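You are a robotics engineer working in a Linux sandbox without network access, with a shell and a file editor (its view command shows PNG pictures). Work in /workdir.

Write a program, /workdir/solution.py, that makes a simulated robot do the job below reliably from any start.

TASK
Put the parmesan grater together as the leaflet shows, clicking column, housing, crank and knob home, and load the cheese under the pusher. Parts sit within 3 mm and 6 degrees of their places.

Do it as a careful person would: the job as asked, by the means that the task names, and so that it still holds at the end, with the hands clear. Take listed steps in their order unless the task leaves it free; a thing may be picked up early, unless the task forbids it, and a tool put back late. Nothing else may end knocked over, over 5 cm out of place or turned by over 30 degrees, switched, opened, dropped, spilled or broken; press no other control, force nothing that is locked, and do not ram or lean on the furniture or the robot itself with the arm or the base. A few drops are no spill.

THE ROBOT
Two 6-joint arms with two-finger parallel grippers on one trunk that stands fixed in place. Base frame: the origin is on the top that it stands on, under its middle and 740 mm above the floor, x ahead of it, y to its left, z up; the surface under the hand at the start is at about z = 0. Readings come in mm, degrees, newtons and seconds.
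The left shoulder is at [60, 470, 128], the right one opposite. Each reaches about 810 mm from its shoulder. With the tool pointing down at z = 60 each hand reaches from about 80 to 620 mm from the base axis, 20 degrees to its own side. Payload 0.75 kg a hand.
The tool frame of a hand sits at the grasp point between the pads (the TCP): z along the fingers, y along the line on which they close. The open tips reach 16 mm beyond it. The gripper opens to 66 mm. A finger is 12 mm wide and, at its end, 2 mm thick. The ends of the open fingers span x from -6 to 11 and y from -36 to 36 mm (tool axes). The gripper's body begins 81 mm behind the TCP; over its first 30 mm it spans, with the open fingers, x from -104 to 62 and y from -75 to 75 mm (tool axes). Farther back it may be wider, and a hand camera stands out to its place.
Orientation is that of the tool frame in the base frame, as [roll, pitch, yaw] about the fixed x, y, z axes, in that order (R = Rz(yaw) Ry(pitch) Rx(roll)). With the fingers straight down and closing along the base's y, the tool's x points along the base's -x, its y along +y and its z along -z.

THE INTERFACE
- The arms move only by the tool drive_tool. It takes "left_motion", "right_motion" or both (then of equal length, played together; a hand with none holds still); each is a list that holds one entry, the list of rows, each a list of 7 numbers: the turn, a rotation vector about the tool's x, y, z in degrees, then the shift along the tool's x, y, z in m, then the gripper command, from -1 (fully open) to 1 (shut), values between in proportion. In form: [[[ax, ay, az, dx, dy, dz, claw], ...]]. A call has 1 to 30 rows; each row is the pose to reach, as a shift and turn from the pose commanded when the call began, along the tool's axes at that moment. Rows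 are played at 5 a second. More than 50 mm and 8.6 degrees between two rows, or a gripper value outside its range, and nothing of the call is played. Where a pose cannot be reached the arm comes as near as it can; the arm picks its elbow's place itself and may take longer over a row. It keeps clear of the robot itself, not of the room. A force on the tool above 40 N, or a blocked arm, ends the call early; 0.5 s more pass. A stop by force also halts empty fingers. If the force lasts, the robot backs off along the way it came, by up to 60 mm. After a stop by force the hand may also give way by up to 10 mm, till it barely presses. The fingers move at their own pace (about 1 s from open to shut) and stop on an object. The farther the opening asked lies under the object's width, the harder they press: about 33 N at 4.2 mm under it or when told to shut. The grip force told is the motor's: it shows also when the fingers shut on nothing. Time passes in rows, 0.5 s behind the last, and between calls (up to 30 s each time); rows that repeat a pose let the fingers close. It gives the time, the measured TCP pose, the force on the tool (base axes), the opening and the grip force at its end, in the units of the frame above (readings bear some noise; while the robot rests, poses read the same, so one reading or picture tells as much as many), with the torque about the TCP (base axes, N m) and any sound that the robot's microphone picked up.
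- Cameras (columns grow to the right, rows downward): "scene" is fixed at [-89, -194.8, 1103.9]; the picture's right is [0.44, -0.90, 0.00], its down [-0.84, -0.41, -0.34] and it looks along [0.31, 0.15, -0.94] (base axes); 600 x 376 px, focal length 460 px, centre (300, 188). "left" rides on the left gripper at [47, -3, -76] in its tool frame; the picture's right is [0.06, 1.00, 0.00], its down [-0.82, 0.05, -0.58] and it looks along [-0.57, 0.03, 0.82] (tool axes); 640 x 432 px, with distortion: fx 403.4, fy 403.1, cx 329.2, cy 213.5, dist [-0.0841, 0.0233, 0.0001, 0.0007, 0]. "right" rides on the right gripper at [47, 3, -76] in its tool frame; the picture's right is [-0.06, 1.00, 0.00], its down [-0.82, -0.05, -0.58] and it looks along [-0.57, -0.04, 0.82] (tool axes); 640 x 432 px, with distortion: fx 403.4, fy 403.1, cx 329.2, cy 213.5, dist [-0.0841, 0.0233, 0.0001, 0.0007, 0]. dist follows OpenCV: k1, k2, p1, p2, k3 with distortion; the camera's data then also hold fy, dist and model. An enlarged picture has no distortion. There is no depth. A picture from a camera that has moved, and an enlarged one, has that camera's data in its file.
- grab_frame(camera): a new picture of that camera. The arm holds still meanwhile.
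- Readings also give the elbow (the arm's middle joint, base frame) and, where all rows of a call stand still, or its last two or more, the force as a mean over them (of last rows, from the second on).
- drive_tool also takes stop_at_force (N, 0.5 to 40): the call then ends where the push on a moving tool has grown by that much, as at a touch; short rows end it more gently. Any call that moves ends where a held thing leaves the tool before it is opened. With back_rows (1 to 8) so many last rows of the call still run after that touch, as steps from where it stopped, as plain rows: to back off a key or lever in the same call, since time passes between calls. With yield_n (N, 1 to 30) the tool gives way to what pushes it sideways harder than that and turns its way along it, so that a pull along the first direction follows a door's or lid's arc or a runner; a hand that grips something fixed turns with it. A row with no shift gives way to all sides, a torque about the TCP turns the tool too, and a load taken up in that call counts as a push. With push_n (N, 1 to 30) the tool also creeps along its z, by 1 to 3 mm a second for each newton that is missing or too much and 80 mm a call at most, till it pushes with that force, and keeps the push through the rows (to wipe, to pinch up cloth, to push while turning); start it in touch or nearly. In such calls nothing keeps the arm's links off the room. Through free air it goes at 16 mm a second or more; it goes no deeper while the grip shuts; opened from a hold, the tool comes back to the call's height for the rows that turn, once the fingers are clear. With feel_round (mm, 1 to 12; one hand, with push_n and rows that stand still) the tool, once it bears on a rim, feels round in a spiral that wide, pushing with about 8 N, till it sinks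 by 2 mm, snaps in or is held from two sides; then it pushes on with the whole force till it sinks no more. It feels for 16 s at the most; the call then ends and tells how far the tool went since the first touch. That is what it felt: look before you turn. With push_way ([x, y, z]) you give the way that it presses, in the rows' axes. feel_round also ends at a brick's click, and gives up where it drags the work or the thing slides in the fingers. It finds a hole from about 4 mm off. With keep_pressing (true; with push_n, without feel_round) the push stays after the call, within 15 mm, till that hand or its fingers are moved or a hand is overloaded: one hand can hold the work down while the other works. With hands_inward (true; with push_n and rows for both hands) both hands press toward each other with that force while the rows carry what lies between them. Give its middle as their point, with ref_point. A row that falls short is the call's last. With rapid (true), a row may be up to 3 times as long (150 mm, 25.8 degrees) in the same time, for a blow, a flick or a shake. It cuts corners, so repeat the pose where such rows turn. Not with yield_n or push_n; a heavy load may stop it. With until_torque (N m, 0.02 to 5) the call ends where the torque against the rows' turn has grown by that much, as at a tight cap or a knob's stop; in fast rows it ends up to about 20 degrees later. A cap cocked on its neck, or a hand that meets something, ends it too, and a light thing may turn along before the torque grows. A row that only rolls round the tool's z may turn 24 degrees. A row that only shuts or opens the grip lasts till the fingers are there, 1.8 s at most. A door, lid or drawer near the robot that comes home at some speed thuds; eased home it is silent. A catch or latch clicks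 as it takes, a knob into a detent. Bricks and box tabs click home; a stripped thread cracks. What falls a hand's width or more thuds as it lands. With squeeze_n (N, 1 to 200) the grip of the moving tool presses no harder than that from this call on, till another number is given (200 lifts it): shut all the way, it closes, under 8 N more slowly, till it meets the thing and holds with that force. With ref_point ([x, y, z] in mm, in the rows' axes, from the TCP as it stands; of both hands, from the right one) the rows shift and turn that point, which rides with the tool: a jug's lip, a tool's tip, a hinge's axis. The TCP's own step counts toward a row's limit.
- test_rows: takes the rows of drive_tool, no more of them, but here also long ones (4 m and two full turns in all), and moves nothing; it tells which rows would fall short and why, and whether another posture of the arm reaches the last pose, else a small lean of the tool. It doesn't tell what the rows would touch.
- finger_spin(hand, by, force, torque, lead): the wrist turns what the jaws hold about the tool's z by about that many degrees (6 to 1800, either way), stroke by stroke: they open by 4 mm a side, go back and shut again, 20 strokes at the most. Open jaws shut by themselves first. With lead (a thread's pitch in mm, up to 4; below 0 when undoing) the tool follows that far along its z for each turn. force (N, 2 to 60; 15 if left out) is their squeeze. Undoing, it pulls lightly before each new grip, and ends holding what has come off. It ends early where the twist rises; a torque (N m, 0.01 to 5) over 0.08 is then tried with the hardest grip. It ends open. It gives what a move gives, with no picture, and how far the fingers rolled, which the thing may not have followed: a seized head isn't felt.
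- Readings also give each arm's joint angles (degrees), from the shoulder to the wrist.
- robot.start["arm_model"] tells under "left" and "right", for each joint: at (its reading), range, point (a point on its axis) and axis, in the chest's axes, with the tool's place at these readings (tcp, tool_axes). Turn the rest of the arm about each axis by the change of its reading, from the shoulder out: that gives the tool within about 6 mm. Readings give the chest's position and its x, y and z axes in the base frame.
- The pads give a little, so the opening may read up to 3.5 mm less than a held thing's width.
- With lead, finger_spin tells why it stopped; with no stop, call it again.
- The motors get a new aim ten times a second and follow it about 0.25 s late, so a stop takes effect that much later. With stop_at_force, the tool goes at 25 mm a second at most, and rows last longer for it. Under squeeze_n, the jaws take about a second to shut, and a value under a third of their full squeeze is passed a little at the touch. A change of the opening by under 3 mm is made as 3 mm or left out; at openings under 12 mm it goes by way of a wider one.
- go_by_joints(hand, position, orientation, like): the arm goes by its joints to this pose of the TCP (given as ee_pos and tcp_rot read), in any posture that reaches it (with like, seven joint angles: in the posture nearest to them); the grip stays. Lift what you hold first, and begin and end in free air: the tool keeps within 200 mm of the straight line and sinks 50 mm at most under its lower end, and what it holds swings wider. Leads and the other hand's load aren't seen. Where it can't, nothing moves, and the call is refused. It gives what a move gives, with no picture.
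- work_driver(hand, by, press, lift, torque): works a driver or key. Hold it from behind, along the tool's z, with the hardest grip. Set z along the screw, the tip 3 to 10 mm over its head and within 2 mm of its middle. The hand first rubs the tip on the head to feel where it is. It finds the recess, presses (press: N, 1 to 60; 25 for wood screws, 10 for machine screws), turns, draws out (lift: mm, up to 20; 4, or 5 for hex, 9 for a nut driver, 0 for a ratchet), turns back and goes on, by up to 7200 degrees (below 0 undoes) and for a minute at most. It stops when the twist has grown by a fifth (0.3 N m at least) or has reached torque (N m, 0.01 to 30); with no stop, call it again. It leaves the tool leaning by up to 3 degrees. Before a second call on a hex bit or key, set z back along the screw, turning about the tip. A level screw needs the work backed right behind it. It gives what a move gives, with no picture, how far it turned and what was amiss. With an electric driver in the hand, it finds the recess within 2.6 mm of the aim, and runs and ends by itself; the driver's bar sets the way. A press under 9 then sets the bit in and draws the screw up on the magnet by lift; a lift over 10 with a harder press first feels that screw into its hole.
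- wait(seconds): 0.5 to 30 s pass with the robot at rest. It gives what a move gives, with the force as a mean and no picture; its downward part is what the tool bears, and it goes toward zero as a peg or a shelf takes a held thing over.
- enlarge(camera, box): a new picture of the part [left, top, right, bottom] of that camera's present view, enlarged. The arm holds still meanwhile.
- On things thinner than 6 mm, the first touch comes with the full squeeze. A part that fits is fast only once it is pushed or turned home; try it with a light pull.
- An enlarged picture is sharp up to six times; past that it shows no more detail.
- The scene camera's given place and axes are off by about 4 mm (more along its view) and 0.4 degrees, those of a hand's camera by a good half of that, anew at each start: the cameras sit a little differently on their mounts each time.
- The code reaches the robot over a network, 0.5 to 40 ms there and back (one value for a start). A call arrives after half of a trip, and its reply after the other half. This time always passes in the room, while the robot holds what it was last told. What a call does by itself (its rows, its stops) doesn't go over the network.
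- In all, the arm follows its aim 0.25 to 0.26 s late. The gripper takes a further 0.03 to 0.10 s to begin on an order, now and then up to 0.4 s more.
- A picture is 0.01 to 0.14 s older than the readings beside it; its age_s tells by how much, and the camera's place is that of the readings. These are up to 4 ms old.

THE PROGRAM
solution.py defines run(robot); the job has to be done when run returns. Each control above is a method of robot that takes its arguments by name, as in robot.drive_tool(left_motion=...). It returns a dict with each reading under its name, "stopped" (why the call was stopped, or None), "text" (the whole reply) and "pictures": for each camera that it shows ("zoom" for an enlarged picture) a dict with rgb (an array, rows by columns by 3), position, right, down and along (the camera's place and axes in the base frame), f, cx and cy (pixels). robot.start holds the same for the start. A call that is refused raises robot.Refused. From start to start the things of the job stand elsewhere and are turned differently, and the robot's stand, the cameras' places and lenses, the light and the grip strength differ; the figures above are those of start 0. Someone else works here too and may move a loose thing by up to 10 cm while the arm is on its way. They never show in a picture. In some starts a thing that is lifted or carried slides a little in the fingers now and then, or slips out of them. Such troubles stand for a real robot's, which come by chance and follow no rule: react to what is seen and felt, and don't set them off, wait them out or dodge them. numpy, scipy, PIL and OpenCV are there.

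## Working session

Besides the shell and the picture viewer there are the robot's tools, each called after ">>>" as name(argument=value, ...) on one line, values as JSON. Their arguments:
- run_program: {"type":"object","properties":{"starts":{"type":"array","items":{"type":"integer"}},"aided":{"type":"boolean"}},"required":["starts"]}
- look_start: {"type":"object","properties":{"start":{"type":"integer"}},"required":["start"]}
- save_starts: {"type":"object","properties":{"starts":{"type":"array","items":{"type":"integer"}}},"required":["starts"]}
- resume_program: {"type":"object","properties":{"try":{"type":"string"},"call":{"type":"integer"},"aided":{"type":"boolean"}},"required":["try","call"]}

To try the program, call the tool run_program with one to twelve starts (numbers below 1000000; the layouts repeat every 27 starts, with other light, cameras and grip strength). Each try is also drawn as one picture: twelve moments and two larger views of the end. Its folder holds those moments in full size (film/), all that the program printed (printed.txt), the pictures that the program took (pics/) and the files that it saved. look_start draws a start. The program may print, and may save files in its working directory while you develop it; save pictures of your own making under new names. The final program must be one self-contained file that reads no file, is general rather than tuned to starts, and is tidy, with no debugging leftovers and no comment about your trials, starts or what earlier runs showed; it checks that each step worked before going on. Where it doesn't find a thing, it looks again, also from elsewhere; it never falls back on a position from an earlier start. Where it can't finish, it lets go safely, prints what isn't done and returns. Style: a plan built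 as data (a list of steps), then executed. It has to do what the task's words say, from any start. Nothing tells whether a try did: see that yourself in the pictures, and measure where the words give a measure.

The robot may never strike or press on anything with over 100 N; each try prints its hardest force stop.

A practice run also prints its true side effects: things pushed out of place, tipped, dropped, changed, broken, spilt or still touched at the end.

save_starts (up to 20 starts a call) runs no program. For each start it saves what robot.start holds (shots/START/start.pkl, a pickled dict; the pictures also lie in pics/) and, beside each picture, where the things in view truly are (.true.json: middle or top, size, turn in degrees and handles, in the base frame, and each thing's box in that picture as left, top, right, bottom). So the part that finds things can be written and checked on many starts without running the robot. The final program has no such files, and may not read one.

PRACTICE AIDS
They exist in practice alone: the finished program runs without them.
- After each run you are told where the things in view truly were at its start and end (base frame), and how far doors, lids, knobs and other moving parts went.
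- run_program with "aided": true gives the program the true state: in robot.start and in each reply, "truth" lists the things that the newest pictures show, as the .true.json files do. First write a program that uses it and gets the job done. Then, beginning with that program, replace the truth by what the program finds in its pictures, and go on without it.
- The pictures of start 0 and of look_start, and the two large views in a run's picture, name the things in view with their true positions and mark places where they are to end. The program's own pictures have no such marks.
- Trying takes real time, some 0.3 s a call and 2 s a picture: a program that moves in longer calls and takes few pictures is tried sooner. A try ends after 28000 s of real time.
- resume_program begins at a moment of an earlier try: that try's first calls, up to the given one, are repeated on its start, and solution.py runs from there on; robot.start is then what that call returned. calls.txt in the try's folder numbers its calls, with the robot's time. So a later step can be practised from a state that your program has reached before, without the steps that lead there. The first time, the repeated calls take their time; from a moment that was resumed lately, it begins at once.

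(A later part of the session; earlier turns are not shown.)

```bash
cd /workdir && cat src/i_looks.py src/e_belief.py
```

```text
# ----------------------------------------------------------------------------------------------
# Looking about with the hands' cameras
# ----------------------------------------------------------------------------------------------
SPOTS = np.array([(x, y, 25.0) for x in range(60, 680, 25) for y in range(-600, 601, 25)])
# The stretch of table that each hand looks over first.
PATCHES = {"left": np.array([[110.0, 30.0], [540.0, 520.0]]),
           "right": np.array([[70.0, -470.0], [620.0, 30.0]])}
EXPECTED = {"left": ["small board", "bowl", "drum", "cheese"],
            "right": ["wide board", "housing", "hopper", "column", "pusher", "crank", "knob"]}
SURE, LIKELY = 0.55, 0.42


def within(points, region):
    return np.all((points[..., :2] >= region[0]) & (points[..., :2] <= region[1]), -1)


def around(point, reach):
    return np.clip([point[:2] - reach, point[:2] + reach], *TABLE)


class Eyes(Arms):
    """Chooses where to look from, and keeps the belief in step with the pictures."""

    def __init__(self, robot):
        super().__init__(robot)
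        pictures = robot.start["pictures"]
        self.gains = {hand: white_balance(pictures[hand]) for hand in SIDE}
        self.lenses = {hand: self.view_of(pictures[hand], hand) for hand in SIDE}
        self.openings = {hand: cv2.erode(lens.free, np.ones((25, 25))).ravel()
                         for hand, lens in self.lenses.items()}

    def view_of(self, picture, hand):
        stance = self.stances[hand]
        exact = postures(hand, camera_pose(picture) @ inverse(self.mounts[hand]), -8)
        q = next((q for q in exact if np.abs(q - stance.q).max() < 1), stance.q)
        return View(picture, hand, {**self.stances, hand: stance._replace(q=q)}, self.gains[hand],
                    self.mounts[hand])

    def snap(self, hand, point=None, reach=0.0):
        """A new view; enlarged, if a point is given, to so many mm round it."""
        if point is None:
            picture = self.robot.grab_frame(camera=hand)["pictures"][hand]
        else:
            lens = self.lenses[hand]
            seen = apply(inverse(self.where(hand) @ self.belief.mean[hand, "mount"]), point)
            size = np.array(lens.free.shape[::-1])
            half = size * np.clip(reach * lens.f / max(seen[2], 1) / size[1], 0.12, 0.5)
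            centre = np.clip(lens.pixels(seen), half, size - half)
            box = np.round(np.r_[centre - half, centre + half]).astype(int).tolist()
            picture = self.robot.enlarge(camera=hand, box=box)["pictures"]["zoom"]
        return self.view_of(picture, hand)

    def middle(self, name):
        return apply(self.where(name), SHAPES[name].middle)

    def track(self, view, name):
        seen, self.belief = tracked_in(self.belief, view, name)
        return seen

    def take_bearings(self, view):
        """Places a view by the large things that it shows."""
        known = [name for name in LANDMARKS[:3] if name in self.belief.holder]
        for name in sorted(known, key=lambda name: -self.belief.sight(view, name, 100).share):
            self.track(view, name)

    def go_to_view(self, hand, targets, distances, elevations, worth):
        """Takes a camera to the best clear place from which it sees one of the targets."""
        room, now, options = self.room(hand), self.stances[hand].q, []
        mount, failures = self.belief.mean[hand, "mount"], itertools.count()
        for _ in range(1500):
            target = targets[RANDOM.integers(len(targets))]
            toward = about_z(RANDOM.uniform(0, 360)) @ about_y(-RANDOM.uniform(*elevations)) @ X
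            camera = frame(-toward, RANDOM.normal(size=3), target + RANDOM.uniform(*distances) * toward)
            camera = camera @ spin(5 * X)
            (q,), strain = room.strain([camera @ inverse(mount)])
            if strain < 2.5 and abs(q[3]) < 100:
                cost = 0.1 * strain + joint_travel(q, now) / 2500 - worth(camera, q)
                options.append((cost, q, camera[:3, 3], target))
        for _, q, eye, target in sorted(options, key=lambda option: option[0]):
            stances = {**self.stances, hand: self.stances[hand]._replace(q=q, opening=OPEN)}
            if (room.clearance(q, OPEN) > 28 and crowding(hand, q) > CROWDED and not
                    self.belief.hidden(eye, target + 45 * unit([eye - target]), stances).any()):
                path = room.route(now, q, OPEN)
                if path:
                    self.jaws[hand] = OPEN
                    return self.travel(hand, q, path)
                if next(failures) > 3:
                    break
        raise Mishap(f"the {hand} camera finds no place to look from")

    def look(self, hand, targets, distances, elevations, worth):
        self.go_to_view(hand, targets, distances, elevations, worth)
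        self.views.append(self.snap(hand))
        self.take_bearings(self.views[-1])
        return self.views[-1]

    def covered(self, hand, camera, points):
        rays = camera[:3, 3] - points
        cells = self.lenses[hand].cells(*apply(inverse(camera), points).T)
        return (self.openings[hand][cells] * ramp(np.linalg.norm(rays, axis=1), 600, 430)
                * ramp(unit(rays)[:, 2], 0.45, 0.7))

    def scan(self, hand, region, count):
        """Takes so many views of a region, each of what has been seen least."""
        spots = SPOTS[within(SPOTS, region)]
        for _ in range(count):
            need = 0.4 ** sum((self.covered(view.hand, self.belief.camera(view), spots)
                               for view in self.views if view.hand == hand), np.zeros(len(spots)))
            targets = spots[RANDOM.choice(len(spots), 60, p=need / need.sum())]
            self.look(hand, targets, (300, 380), (55, 90),
                      lambda camera, q: self.covered(hand, camera, spots) @ need / need.sum())

    def calibrate(self, hand):
        """Learns an arm's errors by looking at the base from unlike postures."""
        seen = []
        for _ in range(7):
            view = self.look(hand, [self.middle("base")], (270, 350), (45, 85), lambda camera, q: min(
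                [norm((q - earlier) / [60, 40, 50, 90, 70, 400]) for earlier in seen] + [1.0]))
            if self.belief.support(view, "base")[0] > 0.45:
                seen.append(view.stances[hand].q)
            if len(seen) == 3:
                return
        raise Mishap(f"the {hand} camera does not make out the base")

    def find(self, name, views, region, hint=None):
        """Searches views for a thing and believes in it if the evidence, returned, suffices."""
        score, belief = found_in(self.belief, views, name, region, hint)
        if score > LIKELY:
            self.belief = belief
        return score

    def apart_from(self, name, points):
        """Which points are not over or close by a thing."""
        corners = SHAPES[name].corners
        box = np.column_stack([corners.min(0), corners.max(0)]).reshape(1, 6)
        return box_distances(apply(inverse(self.where(name)), points * [1, 1, 0] + 8 * Z), box) > 25

    def chart_clutter(self):
        """Marks what is neither bare table nor a known thing, as high as the views allow it to be."""
        grid = np.array(list(itertools.product(range(150, 700, 12), range(-640, 641, 12), (8, 30, 55))))
        seen, bare = np.zeros(len(grid)), np.zeros(len(grid), bool)
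        for view in self.views:
            cells = view.cells(*apply(inverse(self.belief.camera(view)), grid).T)
            free = view.free.ravel()[cells] > 0
            free[free] = ~self.belief.hidden(self.belief.camera(view)[:3, 3], grid[free], view.stances)
            seen += free
            bare |= free & (cv2.blur(view.colour("table"), (5, 5)).ravel()[cells] > 60)
        for name in self.belief.holder:
            bare |= ~self.apart_from(name, grid)
        solid = np.cumprod((~bare & (seen > 0)).reshape(-1, 3), 1).ravel() > 0
        self.clutter = grid[solid].astype(float)

    def survey(self):
        """Finds the base, learns the arms by it, and finds the things expected on each side."""
        centre = np.array([[200.0, -150.0], [420.0, 220.0]])
        self.park("right")
        for attempt in range(8):
            self.scan("left", centre + 20 * attempt * np.array([[-1], [1]]), 1)
            if self.find("base", self.views[-1:], TABLE) > LIKELY:
                break
        else:
            raise Mishap("the base is not to be seen")
        for hand in SIDE:
            self.calibrate(hand)
            self.scan(hand, PATCHES[hand], 6 if hand == "left" else 9)
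            self.park(hand)
        for hand, names in EXPECTED.items():
            for name in names:
                self.find(name, [view for view in self.views if view.hand == hand or name in LANDMARKS],
                          np.clip(PATCHES[hand] + [[-40], [40]], *TABLE))
        self.find_peg()
        self.find_leaflet()
        self.chart_clutter()
        self.views = []

    def find_peg(self):
        """Settles at which end of the wide board its peg stands."""
        name, turned = "wide board", self.belief.copy()
        if name in turned.holder:
            turned.mean[name] = self.where(name) @ spin(180 * Z)
            LOG("peg", self.where(name)[1, 0], sum(peg_vote(self.belief, v) for v in self.views), sum(peg_vote(turned, v) for v in self.views))  # DEV
            if sum(peg_vote(turned, view) - peg_vote(self.belief, view) for view in self.views) > 0:
                self.belief = followed(self.belief, self.views, name, turned.where(name),
                                       spread([1, 1, 0.1], [0.03, 0.03, 0.3]))

    def find_leaflet(self):
        """Finds the leaflet, with a look at each of its lower corners if the views are too few."""
        score, belief = found_in(self.belief, self.views, "leaflet", TABLE)
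        LOG("leaflet", score)  # DEV
        if score > SURE:
            self.belief = belief
        elif score:
            for corner in apply(belief.where("leaflet"), [(-170, -75, 30), (170, -75, 30)]):
                self.look(self.nearer_hand(corner, None), [corner], (300, 380), (40, 70),
                          lambda camera, q: 0)
            self.find("leaflet", self.views, TABLE)

    def look_round(self, hand, point, elevations):
        """Looks at a point closely, from a side that the views so far do not have."""
        ways = [self.belief.camera(view)[:3, 3] - point for view in self.views]
        return self.look(hand, [point], (200, 270), elevations, lambda camera, q: min(
            [angle_between(camera[:3, 3] - point, way) / 50 for way in ways] + [1.0]))

    def inspect(self, name, preferred):
        """Looks at a loose part closely from several sides; tells whether it is there."""
        point, hint, self.views = self.middle(name), self.where(name), []
        hand = self.nearer_hand(point, preferred)
        self.look_round(hand, point, (40, 75))
        for count in range(2, 5):
            self.look_round(hand, point, (40, 75))
            score = self.find(name, self.views, around(point, 60), hint)
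            if score > SURE or score < 0.1 * count:
                break
            if score > LIKELY:
                point = self.middle(name)
        if score > LIKELY:
            self.clutter = self.clutter[self.apart_from(name, self.clutter)]
            if name == "housing":
                self.tell_ends_apart(hand)
            self.check_neighbours(name)
            self.set_on_floor(name, self.room(hand))
        else:
            self.belief.drop(name)
        return score > LIKELY

    def set_on_floor(self, name, room):
        """Takes out an error in a part's height that has it sink into what it rests on."""
        where = self.where(name)
        points = apply(where, SHAPES[name].skin(2.5))
        sunk = (room.floor(points, -3) - points[:, 2]).max()
        if 0 < sunk < 8:
            self.belief.mean[name] = shift(sunk * Z) @ where
            self.belief.doubt(name, spread(sunk * Z, 0), pose(where[:3, :3].T))

    def tell_ends_apart(self, hand):
        """Looks at the housing's ends until it is plain which one is open."""
        vote = sum(mouth_vote(self.belief, view) for view in self.views)
        for _ in range(3):
            if abs(vote) > 0.7:
                break
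            barrel = self.where("housing") @ BARREL
            view = self.look(hand, [barrel[:3, 3]], (190, 300), (25, 90), lambda camera, q, barrel=barrel:
                             3 * abs(unit(apply(inverse(barrel), camera[:3, 3]))[2]))
            self.track(view, "housing")
            vote += mouth_vote(self.belief, view)
        LOG("vote", vote, len(self.views))  # DEV
        if vote < 0:
            self.belief = followed(self.belief, self.views, "housing",
                                   self.where("housing") @ spin(180 * Z), spread(2, 2))

    def check_neighbours(self, name):
        """Follows the other loose parts that the views show, in case they have been moved."""
        for other in self.loose():
            views = [view for view in self.views if self.covered(
                view.hand, self.belief.camera(view), self.middle(other)[None])[0] > 0.5]
            if other != name and views and not sum(bool(self.track(view, other)) for view in views):
                self.find(other, self.views, around(self.middle(other), 130), self.where(other))

    def locate(self, name, hand):
        """Makes sure of a loose part's pose, searching ever wider if it is not where it was."""
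        searches = [(looker, np.clip(PATCHES[looker] + [[-90], [90]], *TABLE), 8)
                    for looker in (hand, OTHER[hand])]
        try:
            if name in self.belief.holder:
                last = self.middle(name)
                if self.inspect(name, hand):
                    return
                searches.insert(0, (self.nearer_hand(last, hand), around(last, 160), 3))
            for looker, region, count in searches:
                self.park(OTHER[looker])
                self.scan(looker, region, count)
                if self.find(name, self.views, region) > LIKELY and self.inspect(name, hand):
                    return
                self.views = []
            raise Mishap(f"the {name} is not to be found")
        finally:
            self.views = []

    def nearer_hand(self, point, preferred):
        """The hand that is best placed to look at a point; the other one makes way."""
        hand = min(SIDE, key=lambda hand: norm(point - shoulder(hand)) - 200 * (hand == preferred))
        self.park(OTHER[hand])
        return hand

    def fitted(self):
        return [name for name in PLACES if self.belief.holder.get(name) == "base"]

    def track_grater(self, view, but=None):
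        """Follows the base and what is on it; below 0 if the view mostly speaks against them."""
        names = [name for name in ["base", *self.fitted()] if name not in (but, "cheese")]
        names.sort(key=lambda name: -self.belief.sight(view, name, 100).share * SHAPES[name].radius)
        results = [self.track(view, name) for name in names]
        return results.count(True) - results.count(False)

    def check_grater(self):
        """Makes sure that the base is where it was, and finds it anew if it is not."""
        self.views = []
        for _ in range(3):
            view = self.look("left", [self.middle("base")], (300, 380), (45, 80),
                             lambda camera, q: RANDOM.uniform())
            if evidence(self.belief, [view], "base") > 0.35:
                break
        else:
            before, riders = self.belief, {name: self.belief.mean[name] for name in self.fitted()}
            self.belief = before.copy()
            for name in riders:
                self.belief.drop(name)
            if self.find("base", self.views, around(self.middle("base"), 180)) <= LIKELY:
                self.belief = before
                raise Mishap("the base is not to be seen")
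            for name, where in riders.items():
                self.belief.put(name, where, spread(1, 1), "base")
        self.views = []
        self.park("left")


# ----------------------------------------------------------------------------------------------
# Belief: the arms' errors and the things' poses under one covariance, fitted to edges in pictures
# ----------------------------------------------------------------------------------------------
def spread(millimetres, degrees):
    return np.concatenate([np.broadcast_to(millimetres, 3), np.broadcast_to(degrees, 3)]) * 1.0


JOINT_OFFSETS = np.array([1.0, 1.2, 1.5, 2.5, 2.5, 2.5])
JOINT_PLAY = np.array([0.1, 0.12, 0.15, 0.35, 0.25, 0.25])
RANDOM = np.random.default_rng(0)
# What a view shows of a thing: edge points and normals in the thing's frame, the thing's pose in
# the camera's frame, pixels to a millimetre, and the share of its edges that is in sight.
Sight = namedtuple("Sight", "points across relative scale share")


def play_kept(q, earlier):
    """How much of the joints' play is still the same after moving from the earlier angles."""
    return math.exp(-norm(q - earlier) / 40)


def pixel_motion(view, sight):
    """Pixels and normals of a sight, and each pixel's normal motion as the thing moves."""
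    points = apply(sight.relative, sight.points)
    normals = unit((sight.across @ sight.relative[:3, :3].T)[:, :2])
    depth = -np.sum(normals * points[:, :2], 1) / points[:, 2]
    motion = view.f / points[:, 2:] * np.column_stack([normals, depth]) @ sight.relative[:3, :3]
    return (view.pixels(points), normals,
            np.hstack([motion, np.radians(np.cross(sight.points, motion))]))


def small_moves(steps, centre):
    """Poses for rows of shift and turn, the turn being about a centre."""
    result = np.tile(np.eye(4, dtype=np.float32), (len(steps), 1, 1))
    result[:, :3, :3] = Rotation.from_rotvec(steps[:, 3:], degrees=True).as_matrix()
    result[:, :3, 3] = steps[:, :3] + centre - result[:, :3, :3] @ centre
    return result


class Belief:
    """Each entry is a pose or six joint angles. A thing's pose is relative to its holder."""

    def __init__(self, mounts):
        self.mean, self.holder, self.covariance = {}, {}, np.zeros((0, 0))
        for hand, mount in mounts.items():
            self.add((hand, "stand"), shift(shoulder(hand)), spread(3, 0.4))
            self.add((hand, "offsets"), np.zeros(6), JOINT_OFFSETS)
            self.add((hand, "mount"), mount, spread(2, 0.3))

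    def copy(self):
        other = copy.copy(self)
        other.mean, other.holder = dict(self.mean), dict(self.holder)
        other.covariance = self.covariance.copy()
        return other

    def rows(self, key):
        first = 6 * list(self.mean).index(key)
        return slice(first, first + 6)

    def drop(self, key):
        if key in self.mean:
            self.covariance = np.delete(np.delete(self.covariance, self.rows(key), 0),
                                        self.rows(key), 1)
            del self.mean[key]
            self.holder.pop(key, None)

    def add(self, key, mean, deviation):
        self.drop(key)
        self.mean[key] = mean
        self.covariance = np.pad(self.covariance, (0, 6))
        self.covariance[-6:, -6:] = np.diag(np.square(deviation))

    def put(self, name, where, deviation, holder=None, about=None):
        self.add(name, where, np.zeros(6))
        self.holder[name] = holder
        self.doubt(name, deviation, about)

    def doubt(self, name, deviation, about=None):
        """Allows for a thing's having moved, about its middle or about a frame on it."""
        root = adjoint(shift(SHAPES[name].middle) if about is None else about) * deviation
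        self.covariance[self.rows(name), self.rows(name)] += root @ root.T

    def add_play(self, key, earlier, kept):
        self.add(key, kept * self.mean[earlier], np.zeros(6))
        self.covariance[-6:] = kept * self.covariance[self.rows(earlier)]
        self.covariance[:, -6:] = kept * self.covariance[:, self.rows(earlier)]
        self.covariance[-6:, -6:] += np.diag(JOINT_PLAY ** 2 * (1 - kept ** 2))

    def stand(self, hand):
        return self.mean[hand, "stand"] @ shift(-shoulder(hand))

    def where(self, name, stances=None):
        """The pose of a thing or of a hand's tool."""
        if name in SIDE:
            q, _, play = stances[name]
            return self.stand(name) @ tool_pose(name, q + self.mean[name, "offsets"] + self.mean[play])
        holder = self.holder[name]
        return self.where(holder, stances) @ self.mean[name] if holder else self.mean[name]

    def camera(self, view):
        return self.where(view.hand, view.stances) @ self.mean[view.hand, "mount"]

    def motion(self, name, stances):
        """How a thing or a tool moves in the room with each entry of the belief."""
        result = np.zeros((6, len(self.covariance)))
        if name in SIDE:
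            q, _, play = stances[name]
            q = q + self.mean[name, "offsets"]
            joints = adjoint(shift(tool_pose(name, q)[:3, 3])) @ jacobian(name, q)
            result[:, self.rows((name, "offsets"))] = result[:, self.rows(play)] = joints
            result[:, self.rows((name, "stand"))] = adjoint(self.mean[name, "stand"])
        elif name:
            result = self.motion(self.holder[name], stances)
            result[:, self.rows(name)] = adjoint(self.where(name, stances))
        return result

    def seen_motion(self, view, name):
        """The same for a thing against a camera, in the thing's frame."""
        result = self.motion(name, view.stances) - self.motion(view.hand, view.stances)
        result[:, self.rows((view.hand, "mount"))] = -adjoint(self.camera(view))
        return adjoint(inverse(self.where(name, view.stances))) @ result

    def hidden(self, eye, points, stances, but=None):
        """Which points the grippers and the known things hide from the eye."""
        hidden = np.zeros(len(points), bool)
        shapes = {hand: gripper_shape(round(stances[hand].opening)) for hand in SIDE}
        shapes.update({name: SHAPES[name] for name in self.holder if name != but})
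        for name, shape in shapes.items():
            if "board" not in name:
                into = inverse(self.where(name, stances))
                hidden |= shape.hides(apply(into, eye), apply(into, points), 0.5)
        return hidden

    def sight(self, view, name, most=320):
        camera, where = self.camera(view), self.where(name, view.stances)
        relative = inverse(camera) @ where
        points, across, _ = SHAPES[name].edges(inverse(relative)[:3, 3], most)
        seen = apply(relative, points)
        pixels = view.pixels(seen)
        keep = (seen[:, 2] > 25) & np.all((pixels > 4) & (pixels + 5 < view.free.shape[::-1]), 1)
        keep[keep] = ~self.hidden(camera[:3, 3], apply(where, points[keep]), view.stances, name)
        scale = view.f / np.median(seen[keep, 2]) if keep.any() else 1.0
        return Sight(points[keep], across[keep], relative, scale, keep.sum() / max(len(keep), 1))

    def set_from(self, prior, change):
        for i, (key, mean) in enumerate(prior.items()):
            step = change[6 * i:6 * i + 6]
            if mean.ndim == 1:
                self.mean[key] = mean + step
            else:
                centre = SHAPES[key].middle if key in SHAPES else np.zeros(3)
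                moved = centre + step[:3] + np.cross(np.radians(step[3:]), centre)
                self.mean[key] = mean @ pose(turn(step[3:]), moved) @ shift(-centre)

    def seek(self, view, name):
        """The change of the belief that best lays a thing on a picture, found by sampling."""
        sight, middle = self.sight(view, name, 200), SHAPES[name].middle
        centred = adjoint(shift(-middle)) @ self.seen_motion(view, name)
        covariance = centred @ self.covariance @ centred.T + 1e-6 * np.eye(6)
        root = np.linalg.cholesky(covariance)
        motion = pixel_motion(view, sight)[2] @ adjoint(shift(middle)) @ root
        effects, axes = np.linalg.eigh(motion.T @ motion / len(motion))
        effects, root = np.sqrt(np.maximum(effects, 1e-9)), root @ axes
        finest = math.sqrt(sight.scale)
        if effects.max() < 0.7 * finest:
            return np.zeros(len(self.covariance))
        points, across = np.float32(sight.points.T), np.float32(sight.across.T)
        draws = RANDOM.normal(size=(3000, 6)) * np.linspace(0, 1.8, 3000)[:, None] ** 0.7
        for tolerance, kept in zip(np.geomspace(max(min(effects.max() / 2.5, 9 * finest), finest),
                                                finest, 8), (60, 40, 30, 20, 12, 8, 4, 1)):
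            poses = np.float32(sight.relative) @ small_moves(draws @ root.T, middle)
            match = view.edge_match(poses, view.spots(poses, points), across, tolerance)
            score = match.sum(1) / (match.shape[1] + 15) - 0.003 * np.sum(draws ** 2, 1)
            best = draws[np.argsort(-score)[:kept]]
            steps = RANDOM.normal(size=(800, 6)) * np.minimum(0.6, 0.6 * tolerance / effects)
            draws = np.vstack([best, best[np.arange(800) % kept] + steps])
        return self.covariance @ centred.T @ np.linalg.solve(covariance, root @ best[0])

    def fit(self, pairs, change=None, widths=(2.0, 1.0)):
        """An iterated Kalman update from the edges of (view, thing) pairs."""
        prior, size = dict(self.mean), len(self.covariance)
        change = np.zeros(size) if change is None else change
        posterior = self.covariance
        for width in widths:
            self.set_from(prior, change)
            terms = []
            for view, name in pairs:
                sight = self.sight(view, name)
                if len(sight.points) > 8:
                    pixels, normals, motion = pixel_motion(view, sight)
                    grain, moves = math.sqrt(max(sight.scale, 1)), self.seen_motion(view, name)
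                    offsets, weights = view.edges_near(pixels, normals, 2.5 * width * grain + 1)
                    offsets = offsets + (motion @ moves @ change)[:, None]
                    worth = min(1.0, 40 * math.sqrt(sight.share) / len(pixels))
                    terms.append((moves, motion / grain, offsets / grain, weights, worth))
            for sigma in width * np.array([1.0, 0.85, 0.7, 0.6, 0.55]):
                information, pull = np.zeros((size, size)), np.zeros(size)
                for moves, motion, offsets, weights, worth in terms:
                    errors = offsets - (motion @ (moves @ change))[:, None]
                    odds = weights * np.exp(-0.5 * (errors / sigma) ** 2)
                    odds *= worth / sigma ** 2 / (odds.sum(1, keepdims=True) + 0.15)
                    information += moves.T @ (motion.T * odds.sum(1) @ motion) @ moves
                    pull += moves.T @ (motion.T @ np.sum(odds * offsets, 1))
                posterior = np.linalg.solve(np.eye(size) + self.covariance @ information,
                                            self.covariance)
                change = posterior @ pull
        self.set_from(prior, change)
        self.covariance = (posterior + posterior.T) / 2

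    def support(self, view, name):
        """The share of a thing's edges in sight that the picture bears out, and how many those are."""
        sight = self.sight(view, name)
        if len(sight.points) < 12:
            return 0.0, 0.0
        grain = math.sqrt(max(sight.scale, 1))
        offsets, weights = view.edges_near(*pixel_motion(view, sight)[:2], 2 * grain + 1)
        found = ramp(weights, 0.05, 0.3) * ramp(np.abs(offsets) / grain, 1.5, 0.6)
        return float(found.max(1).mean()), sight.share

    def tint(self, view, name):
        """The share of a thing's faces in sight that has its colour."""
        camera, where = self.camera(view), self.where(name, view.stances)
        points = apply(where, SHAPES[name].face_points(apply(inverse(where), camera[:3, 3])))
        points = points[~self.hidden(camera[:3, 3], points, view.stances, name)]
        cells = view.cells(*apply(inverse(camera), points).T)
        cells = cells[view.free.ravel()[cells] > 0]
        return (view.colour(COLOURS[name]).ravel()[cells].sum() / 100 + 2.4) / (len(cells) + 3)
```

```bash
cd /workdir && cat src/g_room.py src/h_arms.py
```

```text
# ----------------------------------------------------------------------------------------------
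# Room to move: clearances, routes and grasps
# ----------------------------------------------------------------------------------------------
BACK_WALL, SIDE_WALL, FAR = 705.0, -600.0, 40.0
OPEN = 66.0  # the gripper's widest opening
# How much wider than a part the fingers come to it and leave it.
GAPES = {**dict.fromkeys([*PLACES, None], 13.0), "cheese": 7.0}
STANDOFF = 45.0  # from how far they do so
CROWDED = 125.0  # nearer than this to its own arm, the robot may hold the gripper back
# The robot's mast and the arms' feet, as spheres: x, y, z, radius.
ROBOT_FEET = np.array(
    [(0, 0, z, 55) for z in range(0, 800, 30)]
    + [(*shoulder(hand)[:2], z, 60) for hand in SIDE for z in (20, 50, 80, 110, 140)]
    + [(*point + shoulder(hand) * [1, 1, 0], 20) for hand in SIDE for point in circles((85, 0))[0]])


def box_distances(points, boxes):
    outside = np.maximum(boxes[:, None, 0::2] - points, points - boxes[:, None, 1::2])
    return (np.linalg.norm(np.maximum(outside, 0), axis=2) + np.minimum(outside.max(2), 0)).min(0)


def gripper_distances(points, opening):
    """From points in the tool frame to the fingers, or to the body with 5 mm to spare."""
    x0, x1, y0, y1 = (np.interp(points[:, 2], FINGER[:, 0], column) for column in FINGER.T[1:])
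    x, y, z = points[:, 0], np.abs(points[:, 1]) - opening / 2, points[:, 2]
    outside = np.maximum([x0 - x, y0 - y, FINGER[0, 0] - z], [x - x1, y - y1, z - FINGER[-1, 0]])
    fingers = np.linalg.norm(np.maximum(outside, 0), axis=0) + np.minimum(outside.max(0), 0)
    return np.minimum(fingers, box_distances(points, GRIPPER_BODY) - 5)


def link_distances(points, start, end):
    share = np.clip((points - start) @ (end - start) / norm(end - start) ** 2, 0, 1)
    return np.linalg.norm(points - start - share[:, None] * (end - start), axis=1)


def joint_travel(a, b):
    """About how far, in mm, some point of the hand goes between two postures."""
    return norm((a - b) * [8, 8, 7, 3.5, 3.5, 2])


def crowding(hand, q):
    """How near the gripper is to its own arm's foot and upper arm."""
    elbow, _, tool, _ = arm_chain(hand, q)
    corners = apply(tool, gripper_shape(66).corners)
    return min(link_distances(corners, shoulder(hand), end).min()
               for end in (shoulder(hand) * [1, 1, 0], elbow))


# A way to hold a part: the tool's pose in the part's frame, the width held, and how poor it is.
Grasp = namedtuple("Grasp", "tool width cost")
# A grasp applied to a part where it is: how poor that is, the hand, the tool's pose, the width.
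Hold = namedtuple("Hold", "cost hand tool width")
NO_HOLD = Hold(math.inf, None, None, None)


@lru_cache(maxsize=None)
def grasps(name):
    result = []
    for (centre, line, width), tilt in itertools.product(PINCHES[name], range(-165, 181, 15)):
        way = turn(tilt * line) @ (line[2] * line - Z)
        tool = frame(way, line, centre) @ shift(-PAD)
        if gripper_distances(apply(inverse(tool), SHAPES[name].skin(2.5)), width + 4).min() > -0.5:
            unusual = min(norm(np.subtract(centre, PINCHES[name][0][0])) / 12, 2.5)
            result.append(Grasp(tool, width, 0.5 * (tilt / 45) ** 2 + unusual))
    return sorted(result, key=lambda grasp: grasp.cost)


def cheapest(options, default=NO_HOLD):
    return min(options, key=lambda option: option[0], default=default)


class Room:
    """What one arm must keep clear of: the robot, clutter, and things, each by its berth."""

    def __init__(self, belief, stances, hand, clutter, berths, permits):
        self.hand, self.stand, self.permits = hand, belief.stand(hand), permits
        self.offsets = belief.mean[hand, "offsets"]
        self.boards = [(inverse(belief.where(name)), SHAPES[name].corners.max(0))
                       for name in belief.holder if "board" in name]
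        self.wall = BACK_WALL if "leaflet" in belief.holder else 530.0
        self.lowest = 0.0 if clutter is not None else 120.0
        self.load = None
        other = OTHER[hand]
        elbow, wrist, _, _ = arm_chain(other, stances[other].q + belief.mean[other, "offsets"])
        gripper = gripper_shape(round(stances[other].opening)).skin(8.0)
        groups = [(ROBOT_FEET[:, :3], ROBOT_FEET[:, 3]),
                  (np.linspace(shoulder(other), elbow, 10), 55), (np.linspace(elbow, wrist, 10), 50),
                  (apply(belief.where(other, stances), gripper), 8)]
        if clutter is not None:
            groups.append((clutter, 5))
        for name, holder in belief.holder.items():
            if holder == hand:
                self.load = belief.mean[name], SHAPES[name].corners
            elif name in berths:
                points = apply(belief.where(name, stances),
                               SHAPES[name].skin(5.0 if name in LANDMARKS else 2.5))
                groups.append((points[points[:, 2] > 13] if name in LANDMARKS else points,
                               berths[name]))
        self.points = np.vstack([points for points, _ in groups])
        self.radii = np.concatenate([np.broadcast_to(r, len(points)) for points, r in groups])
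        cells = np.round(self.points / 24)
        _, first, self.cell_of = np.unique(cells @ [1, 1e3, 1e6], True, True)
        self.cells, self.cell_radii = 24 * cells[first], np.zeros(len(first))
        np.maximum.at(self.cell_radii, self.cell_of,
                      self.radii + np.linalg.norm(self.points - 24 * cells, axis=1))

    def floor(self, points, margin=2.0):
        """The height of the table or board under each point."""
        heights = np.full(len(points), self.lowest)
        for into, half in self.boards:
            over = np.all(np.abs(apply(into, points)[:, :2]) < half[:2] + margin, 1)
            heights[over] = max(self.lowest, 12.0)
        return heights

    def joints(self, tool):
        """The joint readings that bring the tool to a pose, or None."""
        for q in postures(self.hand, inverse(self.stand) @ tool, -6):
            q = q - self.offsets
            if q[4] > 12 and np.all((q > JOINT_LOW + 2) & (q < JOINT_HIGH - 2)):
                return q
        return None

    def clearance(self, q, opening, loaded=True):
        """The least distance of the arm and its load from anything, up to FAR."""
        elbow, wrist, tool, _ = arm_chain(self.hand, q + self.offsets)
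        tool = self.stand @ tool
        into, load = inverse(tool), self.load if loaded else None

        def distances(points):
            local = apply(into, points)
            result = gripper_distances(local, opening)
            if load:
                box = np.column_stack([load[1].min(0), load[1].max(0)]).reshape(1, 6)
                result = np.minimum(result, box_distances(apply(inverse(load[0]), local), box))
            return result

        def with_forearm(points):
            return np.minimum(distances(points), link_distances(points, elbow, wrist) - 45)

        corners = gripper_shape(round(opening)).corners
        corners = apply(tool, np.vstack([corners, apply(*load)]) if load else corners)
        heel = shoulder(self.hand) + about_z(-SIDE[self.hand] * q[0]) @ about_y(q[1]) @ (UPPER_ARM * Z)
        least = min(FAR, (corners[:, 2] + 1 - self.floor(corners)).min(), wrist[2] - 55,
                    self.wall - corners[:, 0].max(), min(corners[:, 1].min(), heel[1] - 35) - SIDE_WALL,
                    distances(np.linspace(shoulder(self.hand), elbow, 8)).min() - 45)
        near = (with_forearm(self.cells) - self.cell_radii < least)[self.cell_of]
        if near.any():
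            least = min(least, (with_forearm(self.points[near]) - self.radii[near]).min())
        return least

    def route(self, start, goal, opening):
        """Postures from start to goal with clear ways between them, as low as can be; or None."""
        ends = [(q, self.clearance(q, opening) - 1.5) for q in (start, goal)]

        def clear(a, b, berth):
            shares = np.linspace(0, 1, 2 + int(joint_travel(a, b) / 18))
            for q in a + RANDOM.permutation(shares)[:, None] * (b - a):
                needed = min(berth, *(room + 0.12 * joint_travel(q, end) for end, room in ends))
                if self.clearance(q, opening) < needed:
                    return False
            return True

        def raised(q, height, scatter):
            tool = self.stand @ tool_pose(self.hand, q + self.offsets)
            above = self.joints(shift(height * Z) @ tool)
            above = q - [0, height / 8, 0, 0, 0, 0] if above is None else above
            return np.clip(above + scatter * RANDOM.normal(size=6) * [1, 1, 1, 2, 2, 3],
                           [-60, -50, 25, -150, 15, -170], [150, 65, 150, 150, 122, 170])

        if clear(start, goal, 22):
            return [goal]
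        for attempt in range(400):
            height, scatter = min(40 + 6 * attempt, 330), np.clip((attempt - 30) / 8, 0, 14)
            path = [raised(q, height * RANDOM.uniform(0.1, 1), scatter * RANDOM.uniform())
                    for q in (start, goal)]
            path = [q + (other - q) * RANDOM.uniform(0, scatter / 20, 6)
                    for q, other in zip(path, path[::-1])]
            if all(clear(*leg, 22 if attempt < 250 else 12)
                   for leg in (path, (start, path[0]), (path[1], goal))):
                return path + [goal]
        return None

    def strain(self, tools):
        """The postures for tool poses and how awkward they are (infinite: out of reach)."""
        qs = []
        for tool in tools:
            qs.append(self.joints(tool))
            if qs[-1] is None or np.abs(qs[-1] - qs[0]).max() > 45:
                return qs, math.inf
        qs = np.array(qs)
        spare = np.minimum(qs - JOINT_LOW, JOINT_HIGH - qs).min()
        return qs, (3 * ramp(spare, 15, 3) ** 2 + 3 * ramp(qs[:, 4].min(), 40, 12) ** 2
                    + 3 * ramp(qs[:, 2].min(), 48, 22) ** 2 + ramp(abs(qs[0, 3]), 50, 150)
                    + 3 * ramp(crowding(self.hand, qs[0]), CROWDED + 5, 70))

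    def cost(self, tools, opening, limit=math.inf):
        """How awkward and how tight it is to pass through tool poses (infinite: impossible)."""
        qs, cost = self.strain(tools)
        least = FAR
        for q in qs:
            if cost + 5 / least >= limit:
                return math.inf
            least = min(least, self.clearance(q, opening, loaded=False))
            if least < 0.6:
                return math.inf
        cost += 5 / least
        if cost >= limit or (crowding(self.hand, qs[0]) < CROWDED and not self.permits(self.hand, qs)):
            return math.inf
        return cost

    def hold(self, name, tool, width, way_out=FAR * Z, limit=math.inf):
        """Rates a tool pose that the fingers come to along their length and leave by a way out."""
        lean = 0.8 * (1 + tool[2, 2]) + 2 * tool[2, 1] ** 2
        if tool[2, 2] > 0.1 or lean >= limit:
            return NO_HOLD
        tools = [tool, tool @ shift(0, 0, -STANDOFF / 2), tool @ shift(0, 0, -STANDOFF),
                 shift(way_out / 2) @ tool, shift(way_out) @ tool]
        cost = self.cost(tools, min(OPEN, width + GAPES[name]), limit - lean)
        return Hold(lean + cost, self.hand, tool, width)

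    def best_hold(self, name, where, grasp, limit=math.inf, **options):
        """The best of the like ways to apply a grasp to a part."""
        best = NO_HOLD
        for twin in TWINS[name]:
            best = cheapest([best, self.hold(name, where @ twin @ grasp.tool, grasp.width,
                                             limit=min(limit, best.cost), **options)])
        return best


# ----------------------------------------------------------------------------------------------
# Driving the soft arms
# ----------------------------------------------------------------------------------------------
# Degrees from each joint to its command after it has turned down, and after it has turned up.
LAG = np.outer([-1, 1], [0.29, 0.55, 0.3, 0.08, 0.08, 0.2])
COMPLIANCE = np.array([0.45, 0.23, 0.2, 0.8, 0.55, 3.0])  # degrees that it yields to a newton metre
IN_LINE = spread([0.5, 0.5, 2.5], 0.9)  # the slack of a part that is lined up with its place
PARKED = np.array([25.0, -15.0, 90.0, 0.0, 100.0, 0.0])


class Mishap(Exception):
    """A step did not go as meant."""


def yielding(hand, q, force, point, joints=6):
    """How far the first so many joints yield to a force at a point (both in base axes)."""
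    elbow, wrist, _, axes = arm_chain(hand, q)
    pivots = np.array([shoulder(hand), shoulder(hand), elbow, wrist, wrist, wrist])
    torques = np.sum(np.cross(point - pivots, force) * axes, 1) / 1000
    return COMPLIANCE * torques * (np.arange(6) < joints)


def sag(hand, q):
    elbow, wrist, tool, _ = arm_chain(hand, q)
    return sum(yielding(hand, q, -weight * Z, point, joints) for weight, point, joints in
               ((4.3, elbow, 2), (2.4, wrist, 3), (5.5, apply(tool, [0, 0, -115]), 6)))


class Arms:
    """Moves the arms and keeps track of their readings, commands and play."""

    def __init__(self, robot):
        self.robot, self.reading, self.clicks = robot, robot.start, 0
        self.mounts = {
            hand: inverse(tool_pose(hand, np.delete(robot.start["arm_model"][hand]["at"], 2)))
            @ camera_pose(robot.start["pictures"][hand]) for hand in SIDE}
        self.belief, self.views, self.serial = Belief(self.mounts), [], itertools.count()
        self.stances = {hand: Stance(self.read_joints(hand), OPEN, next(self.serial))
                        for hand in SIDE}
        for stance in self.stances.values():
            self.belief.add(stance.play, np.zeros(6), JOINT_PLAY)
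        self.aim = {hand: stance.q for hand, stance in self.stances.items()}
        self.adrift = set(SIDE)  # the hands whose last command is not known exactly
        self.jaws = dict.fromkeys(SIDE, OPEN)
        self.lag = dict.fromkeys(SIDE, LAG)
        self.push = {hand: np.zeros(6) for hand in SIDE}
        self.clutter = None

    def read_joints(self, hand):
        turned = Rotation.from_euler("xyz", self.reading[hand + "_tcp_rot"], degrees=True)
        coarse = np.delete(np.array(self.reading[hand + "_joint angles"], float), 2)
        wanted, got = pose(turned.as_matrix(), self.reading[hand + "_ee_pos"]), tool_pose(hand, coarse)
        miss = np.r_[wanted[:3, 3] - got[:3, 3], turn_vector(wanted[:3, :3] @ got[:3, :3].T)]
        moves = jacobian(hand, coarse)
        return coarse + np.linalg.solve(moves.T @ moves + 0.3 * np.eye(6), moves.T @ miss)

    def note(self, reply):
        self.reading = reply
        self.clicks += any(word in reply["text"].lower() for word in ("click", "snap"))
        self.stances = dict(self.stances)
        for hand, earlier in self.stances.items():
            now = Stance(self.read_joints(hand), reply[hand + "_opening"], next(self.serial))
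            self.belief.add_play(now.play, earlier.play, play_kept(now.q, earlier.q))
            self.stances[hand] = now
        moments = [self.stances] + [view.stances for view in self.views]
        needed = {stance.play for moment in moments for stance in moment.values()}
        for key in [key for key in self.belief.mean if isinstance(key, int) and key not in needed]:
            self.belief.drop(key)

    def where(self, name):
        return self.belief.where(name, self.stances)

    def held(self, hand):
        return next((name for name, holder in self.belief.holder.items() if holder == hand), None)

    def loose(self):
        return [name for name, holder in self.belief.holder.items()
                if name not in LANDMARKS and not holder]

    def room(self, hand):
        berths = dict.fromkeys(self.belief.holder, 0)
        return Room(self.belief, self.stances, hand, self.clutter, berths, self.permits)

    def rooms(self, part, lifted=False, absent=None):
        """Each arm's room, the other being parked, to take a part or to put it somewhere."""
        parked = {hand: stance._replace(q=PARKED) for hand, stance in self.stances.items()}
        berths = {name: (10 if lifted else 2) * (name in self.loose() and name != part)
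                  for name in self.belief.holder if name != absent and not (lifted and name == part)}
        permits = (lambda hand, qs: False) if lifted else self.permits
        return {hand: Room(self.belief, parked, hand, self.clutter, berths, permits) for hand in SIDE}

    def joints(self, hand, tool):
        """The joint readings near the present ones that truly bring the tool to a pose."""
        now, _, play = self.stances[hand]
        errors = self.belief.mean[hand, "offsets"] + self.belief.mean[play]
        for q in postures(hand, inverse(self.belief.stand(hand)) @ tool, -8):
            q = q - errors
            if np.abs(q - now).max() < 80 and np.all((q > JOINT_LOW) & (q < JOINT_HIGH)):
                return q
        raise Mishap(f"the {hand} arm does not reach")

    def rows(self, hand, commands, opening):
        """Joint commands as a motion for the robot."""
        back, rows, last = inverse(tool_pose(hand, self.aim[hand])), [], np.zeros(3)
        for q in commands:
            step = back @ tool_pose(hand, q)
            short = turn_vector(step)
            last = min(short, short - 360 * unit(short), key=lambda way, last=last: norm(way - last))
            rows.append(np.r_[last, step[:3, 3] / 1000, 1 - 2 * opening / OPEN].tolist())
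        return {hand + "_motion": [rows]}

    def permits(self, hand, qs):
        """Asks the robot whether it would take these postures, with a little to spare."""
        qs = [q - sag(hand, q) + [0, 0.5, 0.8, 0, 0, 0] for q in qs]
        way = np.linspace(self.aim[hand], qs[-1], 13)[1:]
        try:
            text = self.robot.test_rows(**self.rows(hand, [*way, *qs[::-1]], OPEN))["text"]
        except self.robot.Refused:
            return False
        short = re.search(r"short: row ([\d, ]+)", text)
        return not short or int(short[1].split(",")[-1]) <= len(way)

    def anchor(self, hand):
        """Commands the present posture outright, so that later rows have a known beginning."""
        q = self.stances[hand].q - sag(hand, self.stances[hand].q)
        tool = tool_pose(hand, q)
        try:
            self.note(self.robot.go_by_joints(
                hand=hand, position=tool[:3, 3].tolist(), like=np.insert(q, 2, 0).tolist(),
                orientation=Rotation.from_matrix(tool[:3, :3]).as_euler("xyz", True).tolist()))
        except self.robot.Refused:
            return
        self.adrift.discard(hand)
        self.commanded({hand: q})

    def commanded(self, aims):
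        """Notes where a call has left the commands; after a stop they are the readings."""
        stopped = self.reading["stopped"]
        for hand, aim in aims.items():
            self.aim[hand] = self.stances[hand].q if stopped else aim
        if stopped:
            self.adrift.update(aims)
            raise Mishap(stopped)

    def drive(self, commands, **options):
        """Plays rows of joint commands, given for one hand or for both."""
        for first in range(0, max(map(len, commands.values())), 30):
            for hand, qs in commands.items():
                options.update(self.rows(hand, qs[first:first + 30], self.jaws[hand]))
            try:
                self.note(self.robot.drive_tool(**options))
            except self.robot.Refused as refusal:
                self.adrift.update(commands)
                raise Mishap(f"a move was refused: {refusal}") from None
            self.commanded({hand: qs[:first + 30][-1] for hand, qs in commands.items()})

    def command(self, hand, q, step):
        """The command that brings the joints to q when they come by this step."""
        down, up = self.lag[hand]
        return q - sag(hand, q) + (up + down + (up - down) * np.tanh(step / 0.04)) / 2

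    def follow(self, hand, path, speed):
        """Goes through postures, easing in and out, at up to so many mm a row."""
        path = np.array([self.stances[hand].q, *path])
        ends = np.cumsum([0] + [joint_travel(a, b) + 1e-6 for a, b in zip(path, path[1:])])
        self.lag[hand] = LAG + (self.lag[hand] - LAG) * play_kept(path[0], path[-1])
        self.push[hand] = np.zeros(6)
        for count in range(max(1, int(ends[-1] / speed / 3)), 200):
            share = np.linspace(0, 1, count + 1)
            share -= 0.5 * np.sin(2 * math.pi * share) / (2 * math.pi)
            qs = np.column_stack([np.interp(share * ends[-1], ends, joint) for joint in path.T])
            commands = [self.command(hand, q, q - before) for before, q in zip(qs, qs[1:])]
            steps, rows = ([gap(a, b) for a, b in itertools.pairwise(tool_pose(hand, q) for q in line)]
                           for line in (qs, [self.aim[hand], *commands]))
            if max(steps)[0] < speed and np.all(np.max(rows, 0) < [49, 8.4]):
                return self.drive({hand: commands})
        self.adrift.add(hand)
        raise Mishap(f"the {hand} arm is too far from its command")

    def travel(self, hand, goal, path=None):
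        """Goes to a posture, round whatever is in the way."""
        if hand in self.adrift:
            self.anchor(hand)
        opening = max(self.stances[hand].opening, self.jaws[hand])
        if path is None and goal is not None:
            room, q = self.room(hand), self.stances[hand].q
            path = room.route(q, goal, opening)
            if not path and goal is not PARKED:
                legs = [room.route(q, PARKED, opening), room.route(PARKED, goal, opening)]
                path = all(legs) and legs[0] + legs[1]
        if not path:
            raise Mishap(f"there is no clear way for the {hand} arm")
        self.follow(hand, path, 32 if self.held(hand) else 45)
        if np.abs(self.stances[hand].q - goal).max() > 4:
            self.adrift.add(hand)
            raise Mishap(f"the {hand} arm fell short")

    def park(self, hand):
        """Takes an empty hand out of the way, drawing it back first if it is hemmed in."""
        for _ in range(3):
            if np.abs(self.stances[hand].q - PARKED).max() < 3:
                return
            try:
                return self.travel(hand, PARKED)
            except Mishap:
                self.slide(hand, shift(15 * Z) @ self.where(hand) @ shift(0, 0, -20))

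    def slide(self, hand, goal):
        """Moves the tool in a straight line."""
        start = self.where(hand)
        self.follow(hand, [self.joints(hand, blend(start, goal, share))
                           for share in np.linspace(0, 1, 7)[1:]], 10)

    def miss(self, hand, goal, tip):
        """The shift of a frame riding on the tool, and the turn, that lack to a goal of the tool."""
        rest = inverse(self.where(hand) @ tip) @ goal @ tip
        return np.r_[rest[:3, 3], turn_vector(rest)]

    def joint_step(self, hand, goal, tip, slack, least):
        """The joints' step to a goal. The wrist makes up for steps too small for the stiffer joints."""
        q = self.stances[hand].q
        tool, whole = tool_pose(hand, q), self.joints(hand, goal) - q
        moves = adjoint(inverse(tool @ tip) @ shift(tool[:3, 3])) @ jacobian(hand, q) / slack[:, None]
        for smallest in (least, 0.06):
            arm = whole[:3] * (np.abs(whole[:3]) > smallest)
            rest = moves[:, :3] @ (whole[:3] - arm)
            wrist = np.linalg.lstsq(moves[:, 3:], rest, rcond=None)[0]
            if np.all(np.abs(rest - moves[:, 3:] @ wrist) < 0.7):
                break
        return np.r_[arm, whole[3:] + wrist]

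    def stride(self, hand, step, count, push=0.0):
        """Commands for a short step of the joints; those that are not to turn keep their command."""
        q, before = self.stances[hand].q, self.push[hand]
        aim = np.where(np.abs(step) > 0.02, self.command(hand, q + step, step), self.aim[hand] - before)
        self.push[hand] = push + np.zeros(6)
        return list(np.linspace(aim - step + before, aim + push, count + 1)[1:])

    def learn_lag(self, hand, meant, step):
        error = 0.7 * (meant - self.stances[hand].q) * (np.abs(step) > 0.02)
        share = np.where(LAG * step > 0, 1, [0.4, 0.3, 0.4, 1, 1, 1])
        self.lag[hand] = np.clip(self.lag[hand] + share * error, LAG - 0.6, LAG + 0.6)

    def settle(self, hand, goal, tip, slack, tries=6):
        """Steps to a near goal until a frame riding on the tool is within the slack of it."""
        for _ in range(tries):
            miss, q = self.miss(hand, goal, tip), self.stances[hand].q
            if np.all(np.abs(miss) < slack):
                break
            step = self.joint_step(hand, goal, tip, slack, 0.5)
            self.drive({hand: self.stride(hand, step, 2 + int(joint_travel(q, q + step) / 18))})
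            self.learn_lag(hand, q + step, step)
        if np.any(np.abs(self.miss(hand, goal, tip)) > slack + 4):
            raise Mishap(f"the {hand} hand does not get where it should")

    def feed(self, hand, goal, tip, limit, brace=None, pace=3.5):
        """Feeds the tool to a goal along -z of a frame riding on it, and returns how far it ends
        short. Held up, it pushes ever harder, up to a limit (N); a bracing hand pushes back."""
        axis, clicks, force, backing = (goal @ tip)[:3, 2], self.clicks, 0.0, 8.0
        short = -self.miss(hand, goal, tip)[2]
        braced = self.where(brace or hand)[:3, 3]  # DEV
        for _ in range(70):
            if short < 1 or force > limit or self.clicks > clicks:
                break
            q, length = self.stances[hand].q, min(pace, short + 0.5)
            step = self.joint_step(hand, shift((short - length) * axis) @ goal, tip, IN_LINE, 0.06)
            point = apply(tool_pose(hand, q), tip[:3, 3])
            rows = {hand: self.stride(hand, step, 2, yielding(hand, q, -force * axis, point))}
            if brace:
                rows[brace] = self.stride(brace, np.zeros(6), 2, yielding(
                    brace, self.stances[brace].q, (force + backing) * axis, self.where(brace)[:3, 3]))
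            self.drive({side: qs + qs[-1:] * (2 if force or brace else 0) for side, qs in rows.items()})
            before, short = short, -self.miss(hand, goal, tip)[2]
            LOG("feed", hand, short, "F", force, self.miss(hand, goal, tip)[[0, 1, 3, 4]], np.array(self.reading.get(hand + "_mean force", [])), *((axis @ (self.where(brace)[:3, 3] - braced), backing, np.array(self.reading.get(brace + "_mean force", []))) if brace else ()))  # DEV
            efforts = np.array([self.reading.get(side + "_mean force", 0 * Z) for side in rows])
            if np.linalg.norm(efforts, axis=1).max() > 35:
                break
            backing = np.clip(backing + np.clip(0.7 * axis @ efforts.sum(0), -3, 6), 4, 30)
            if before - short < 0.35 * length:
                if short < 2:
                    break
                force += 3.0
            elif before - short > 0.7 * length:
                if not force:
                    self.learn_lag(hand, q + step, step)
                force = max(0.0, force - 1.5)
        return short

    def relax(self, *hands):
        """Takes the strain out of arms where they are."""
        rows = {}
        for hand in hands:
            self.push[hand] = np.zeros(6)
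            rows[hand] = np.linspace(self.aim[hand], self.command(hand, self.stances[hand].q, 0), 5)[1:]
        self.drive(rows)

    def set_jaws(self, hand, opening, squeeze=200):
        self.jaws[hand] = min(opening, OPEN)
        self.drive({hand: [self.aim[hand]] * (3 if squeeze > 10 else 10)}, squeeze_n=squeeze)
```

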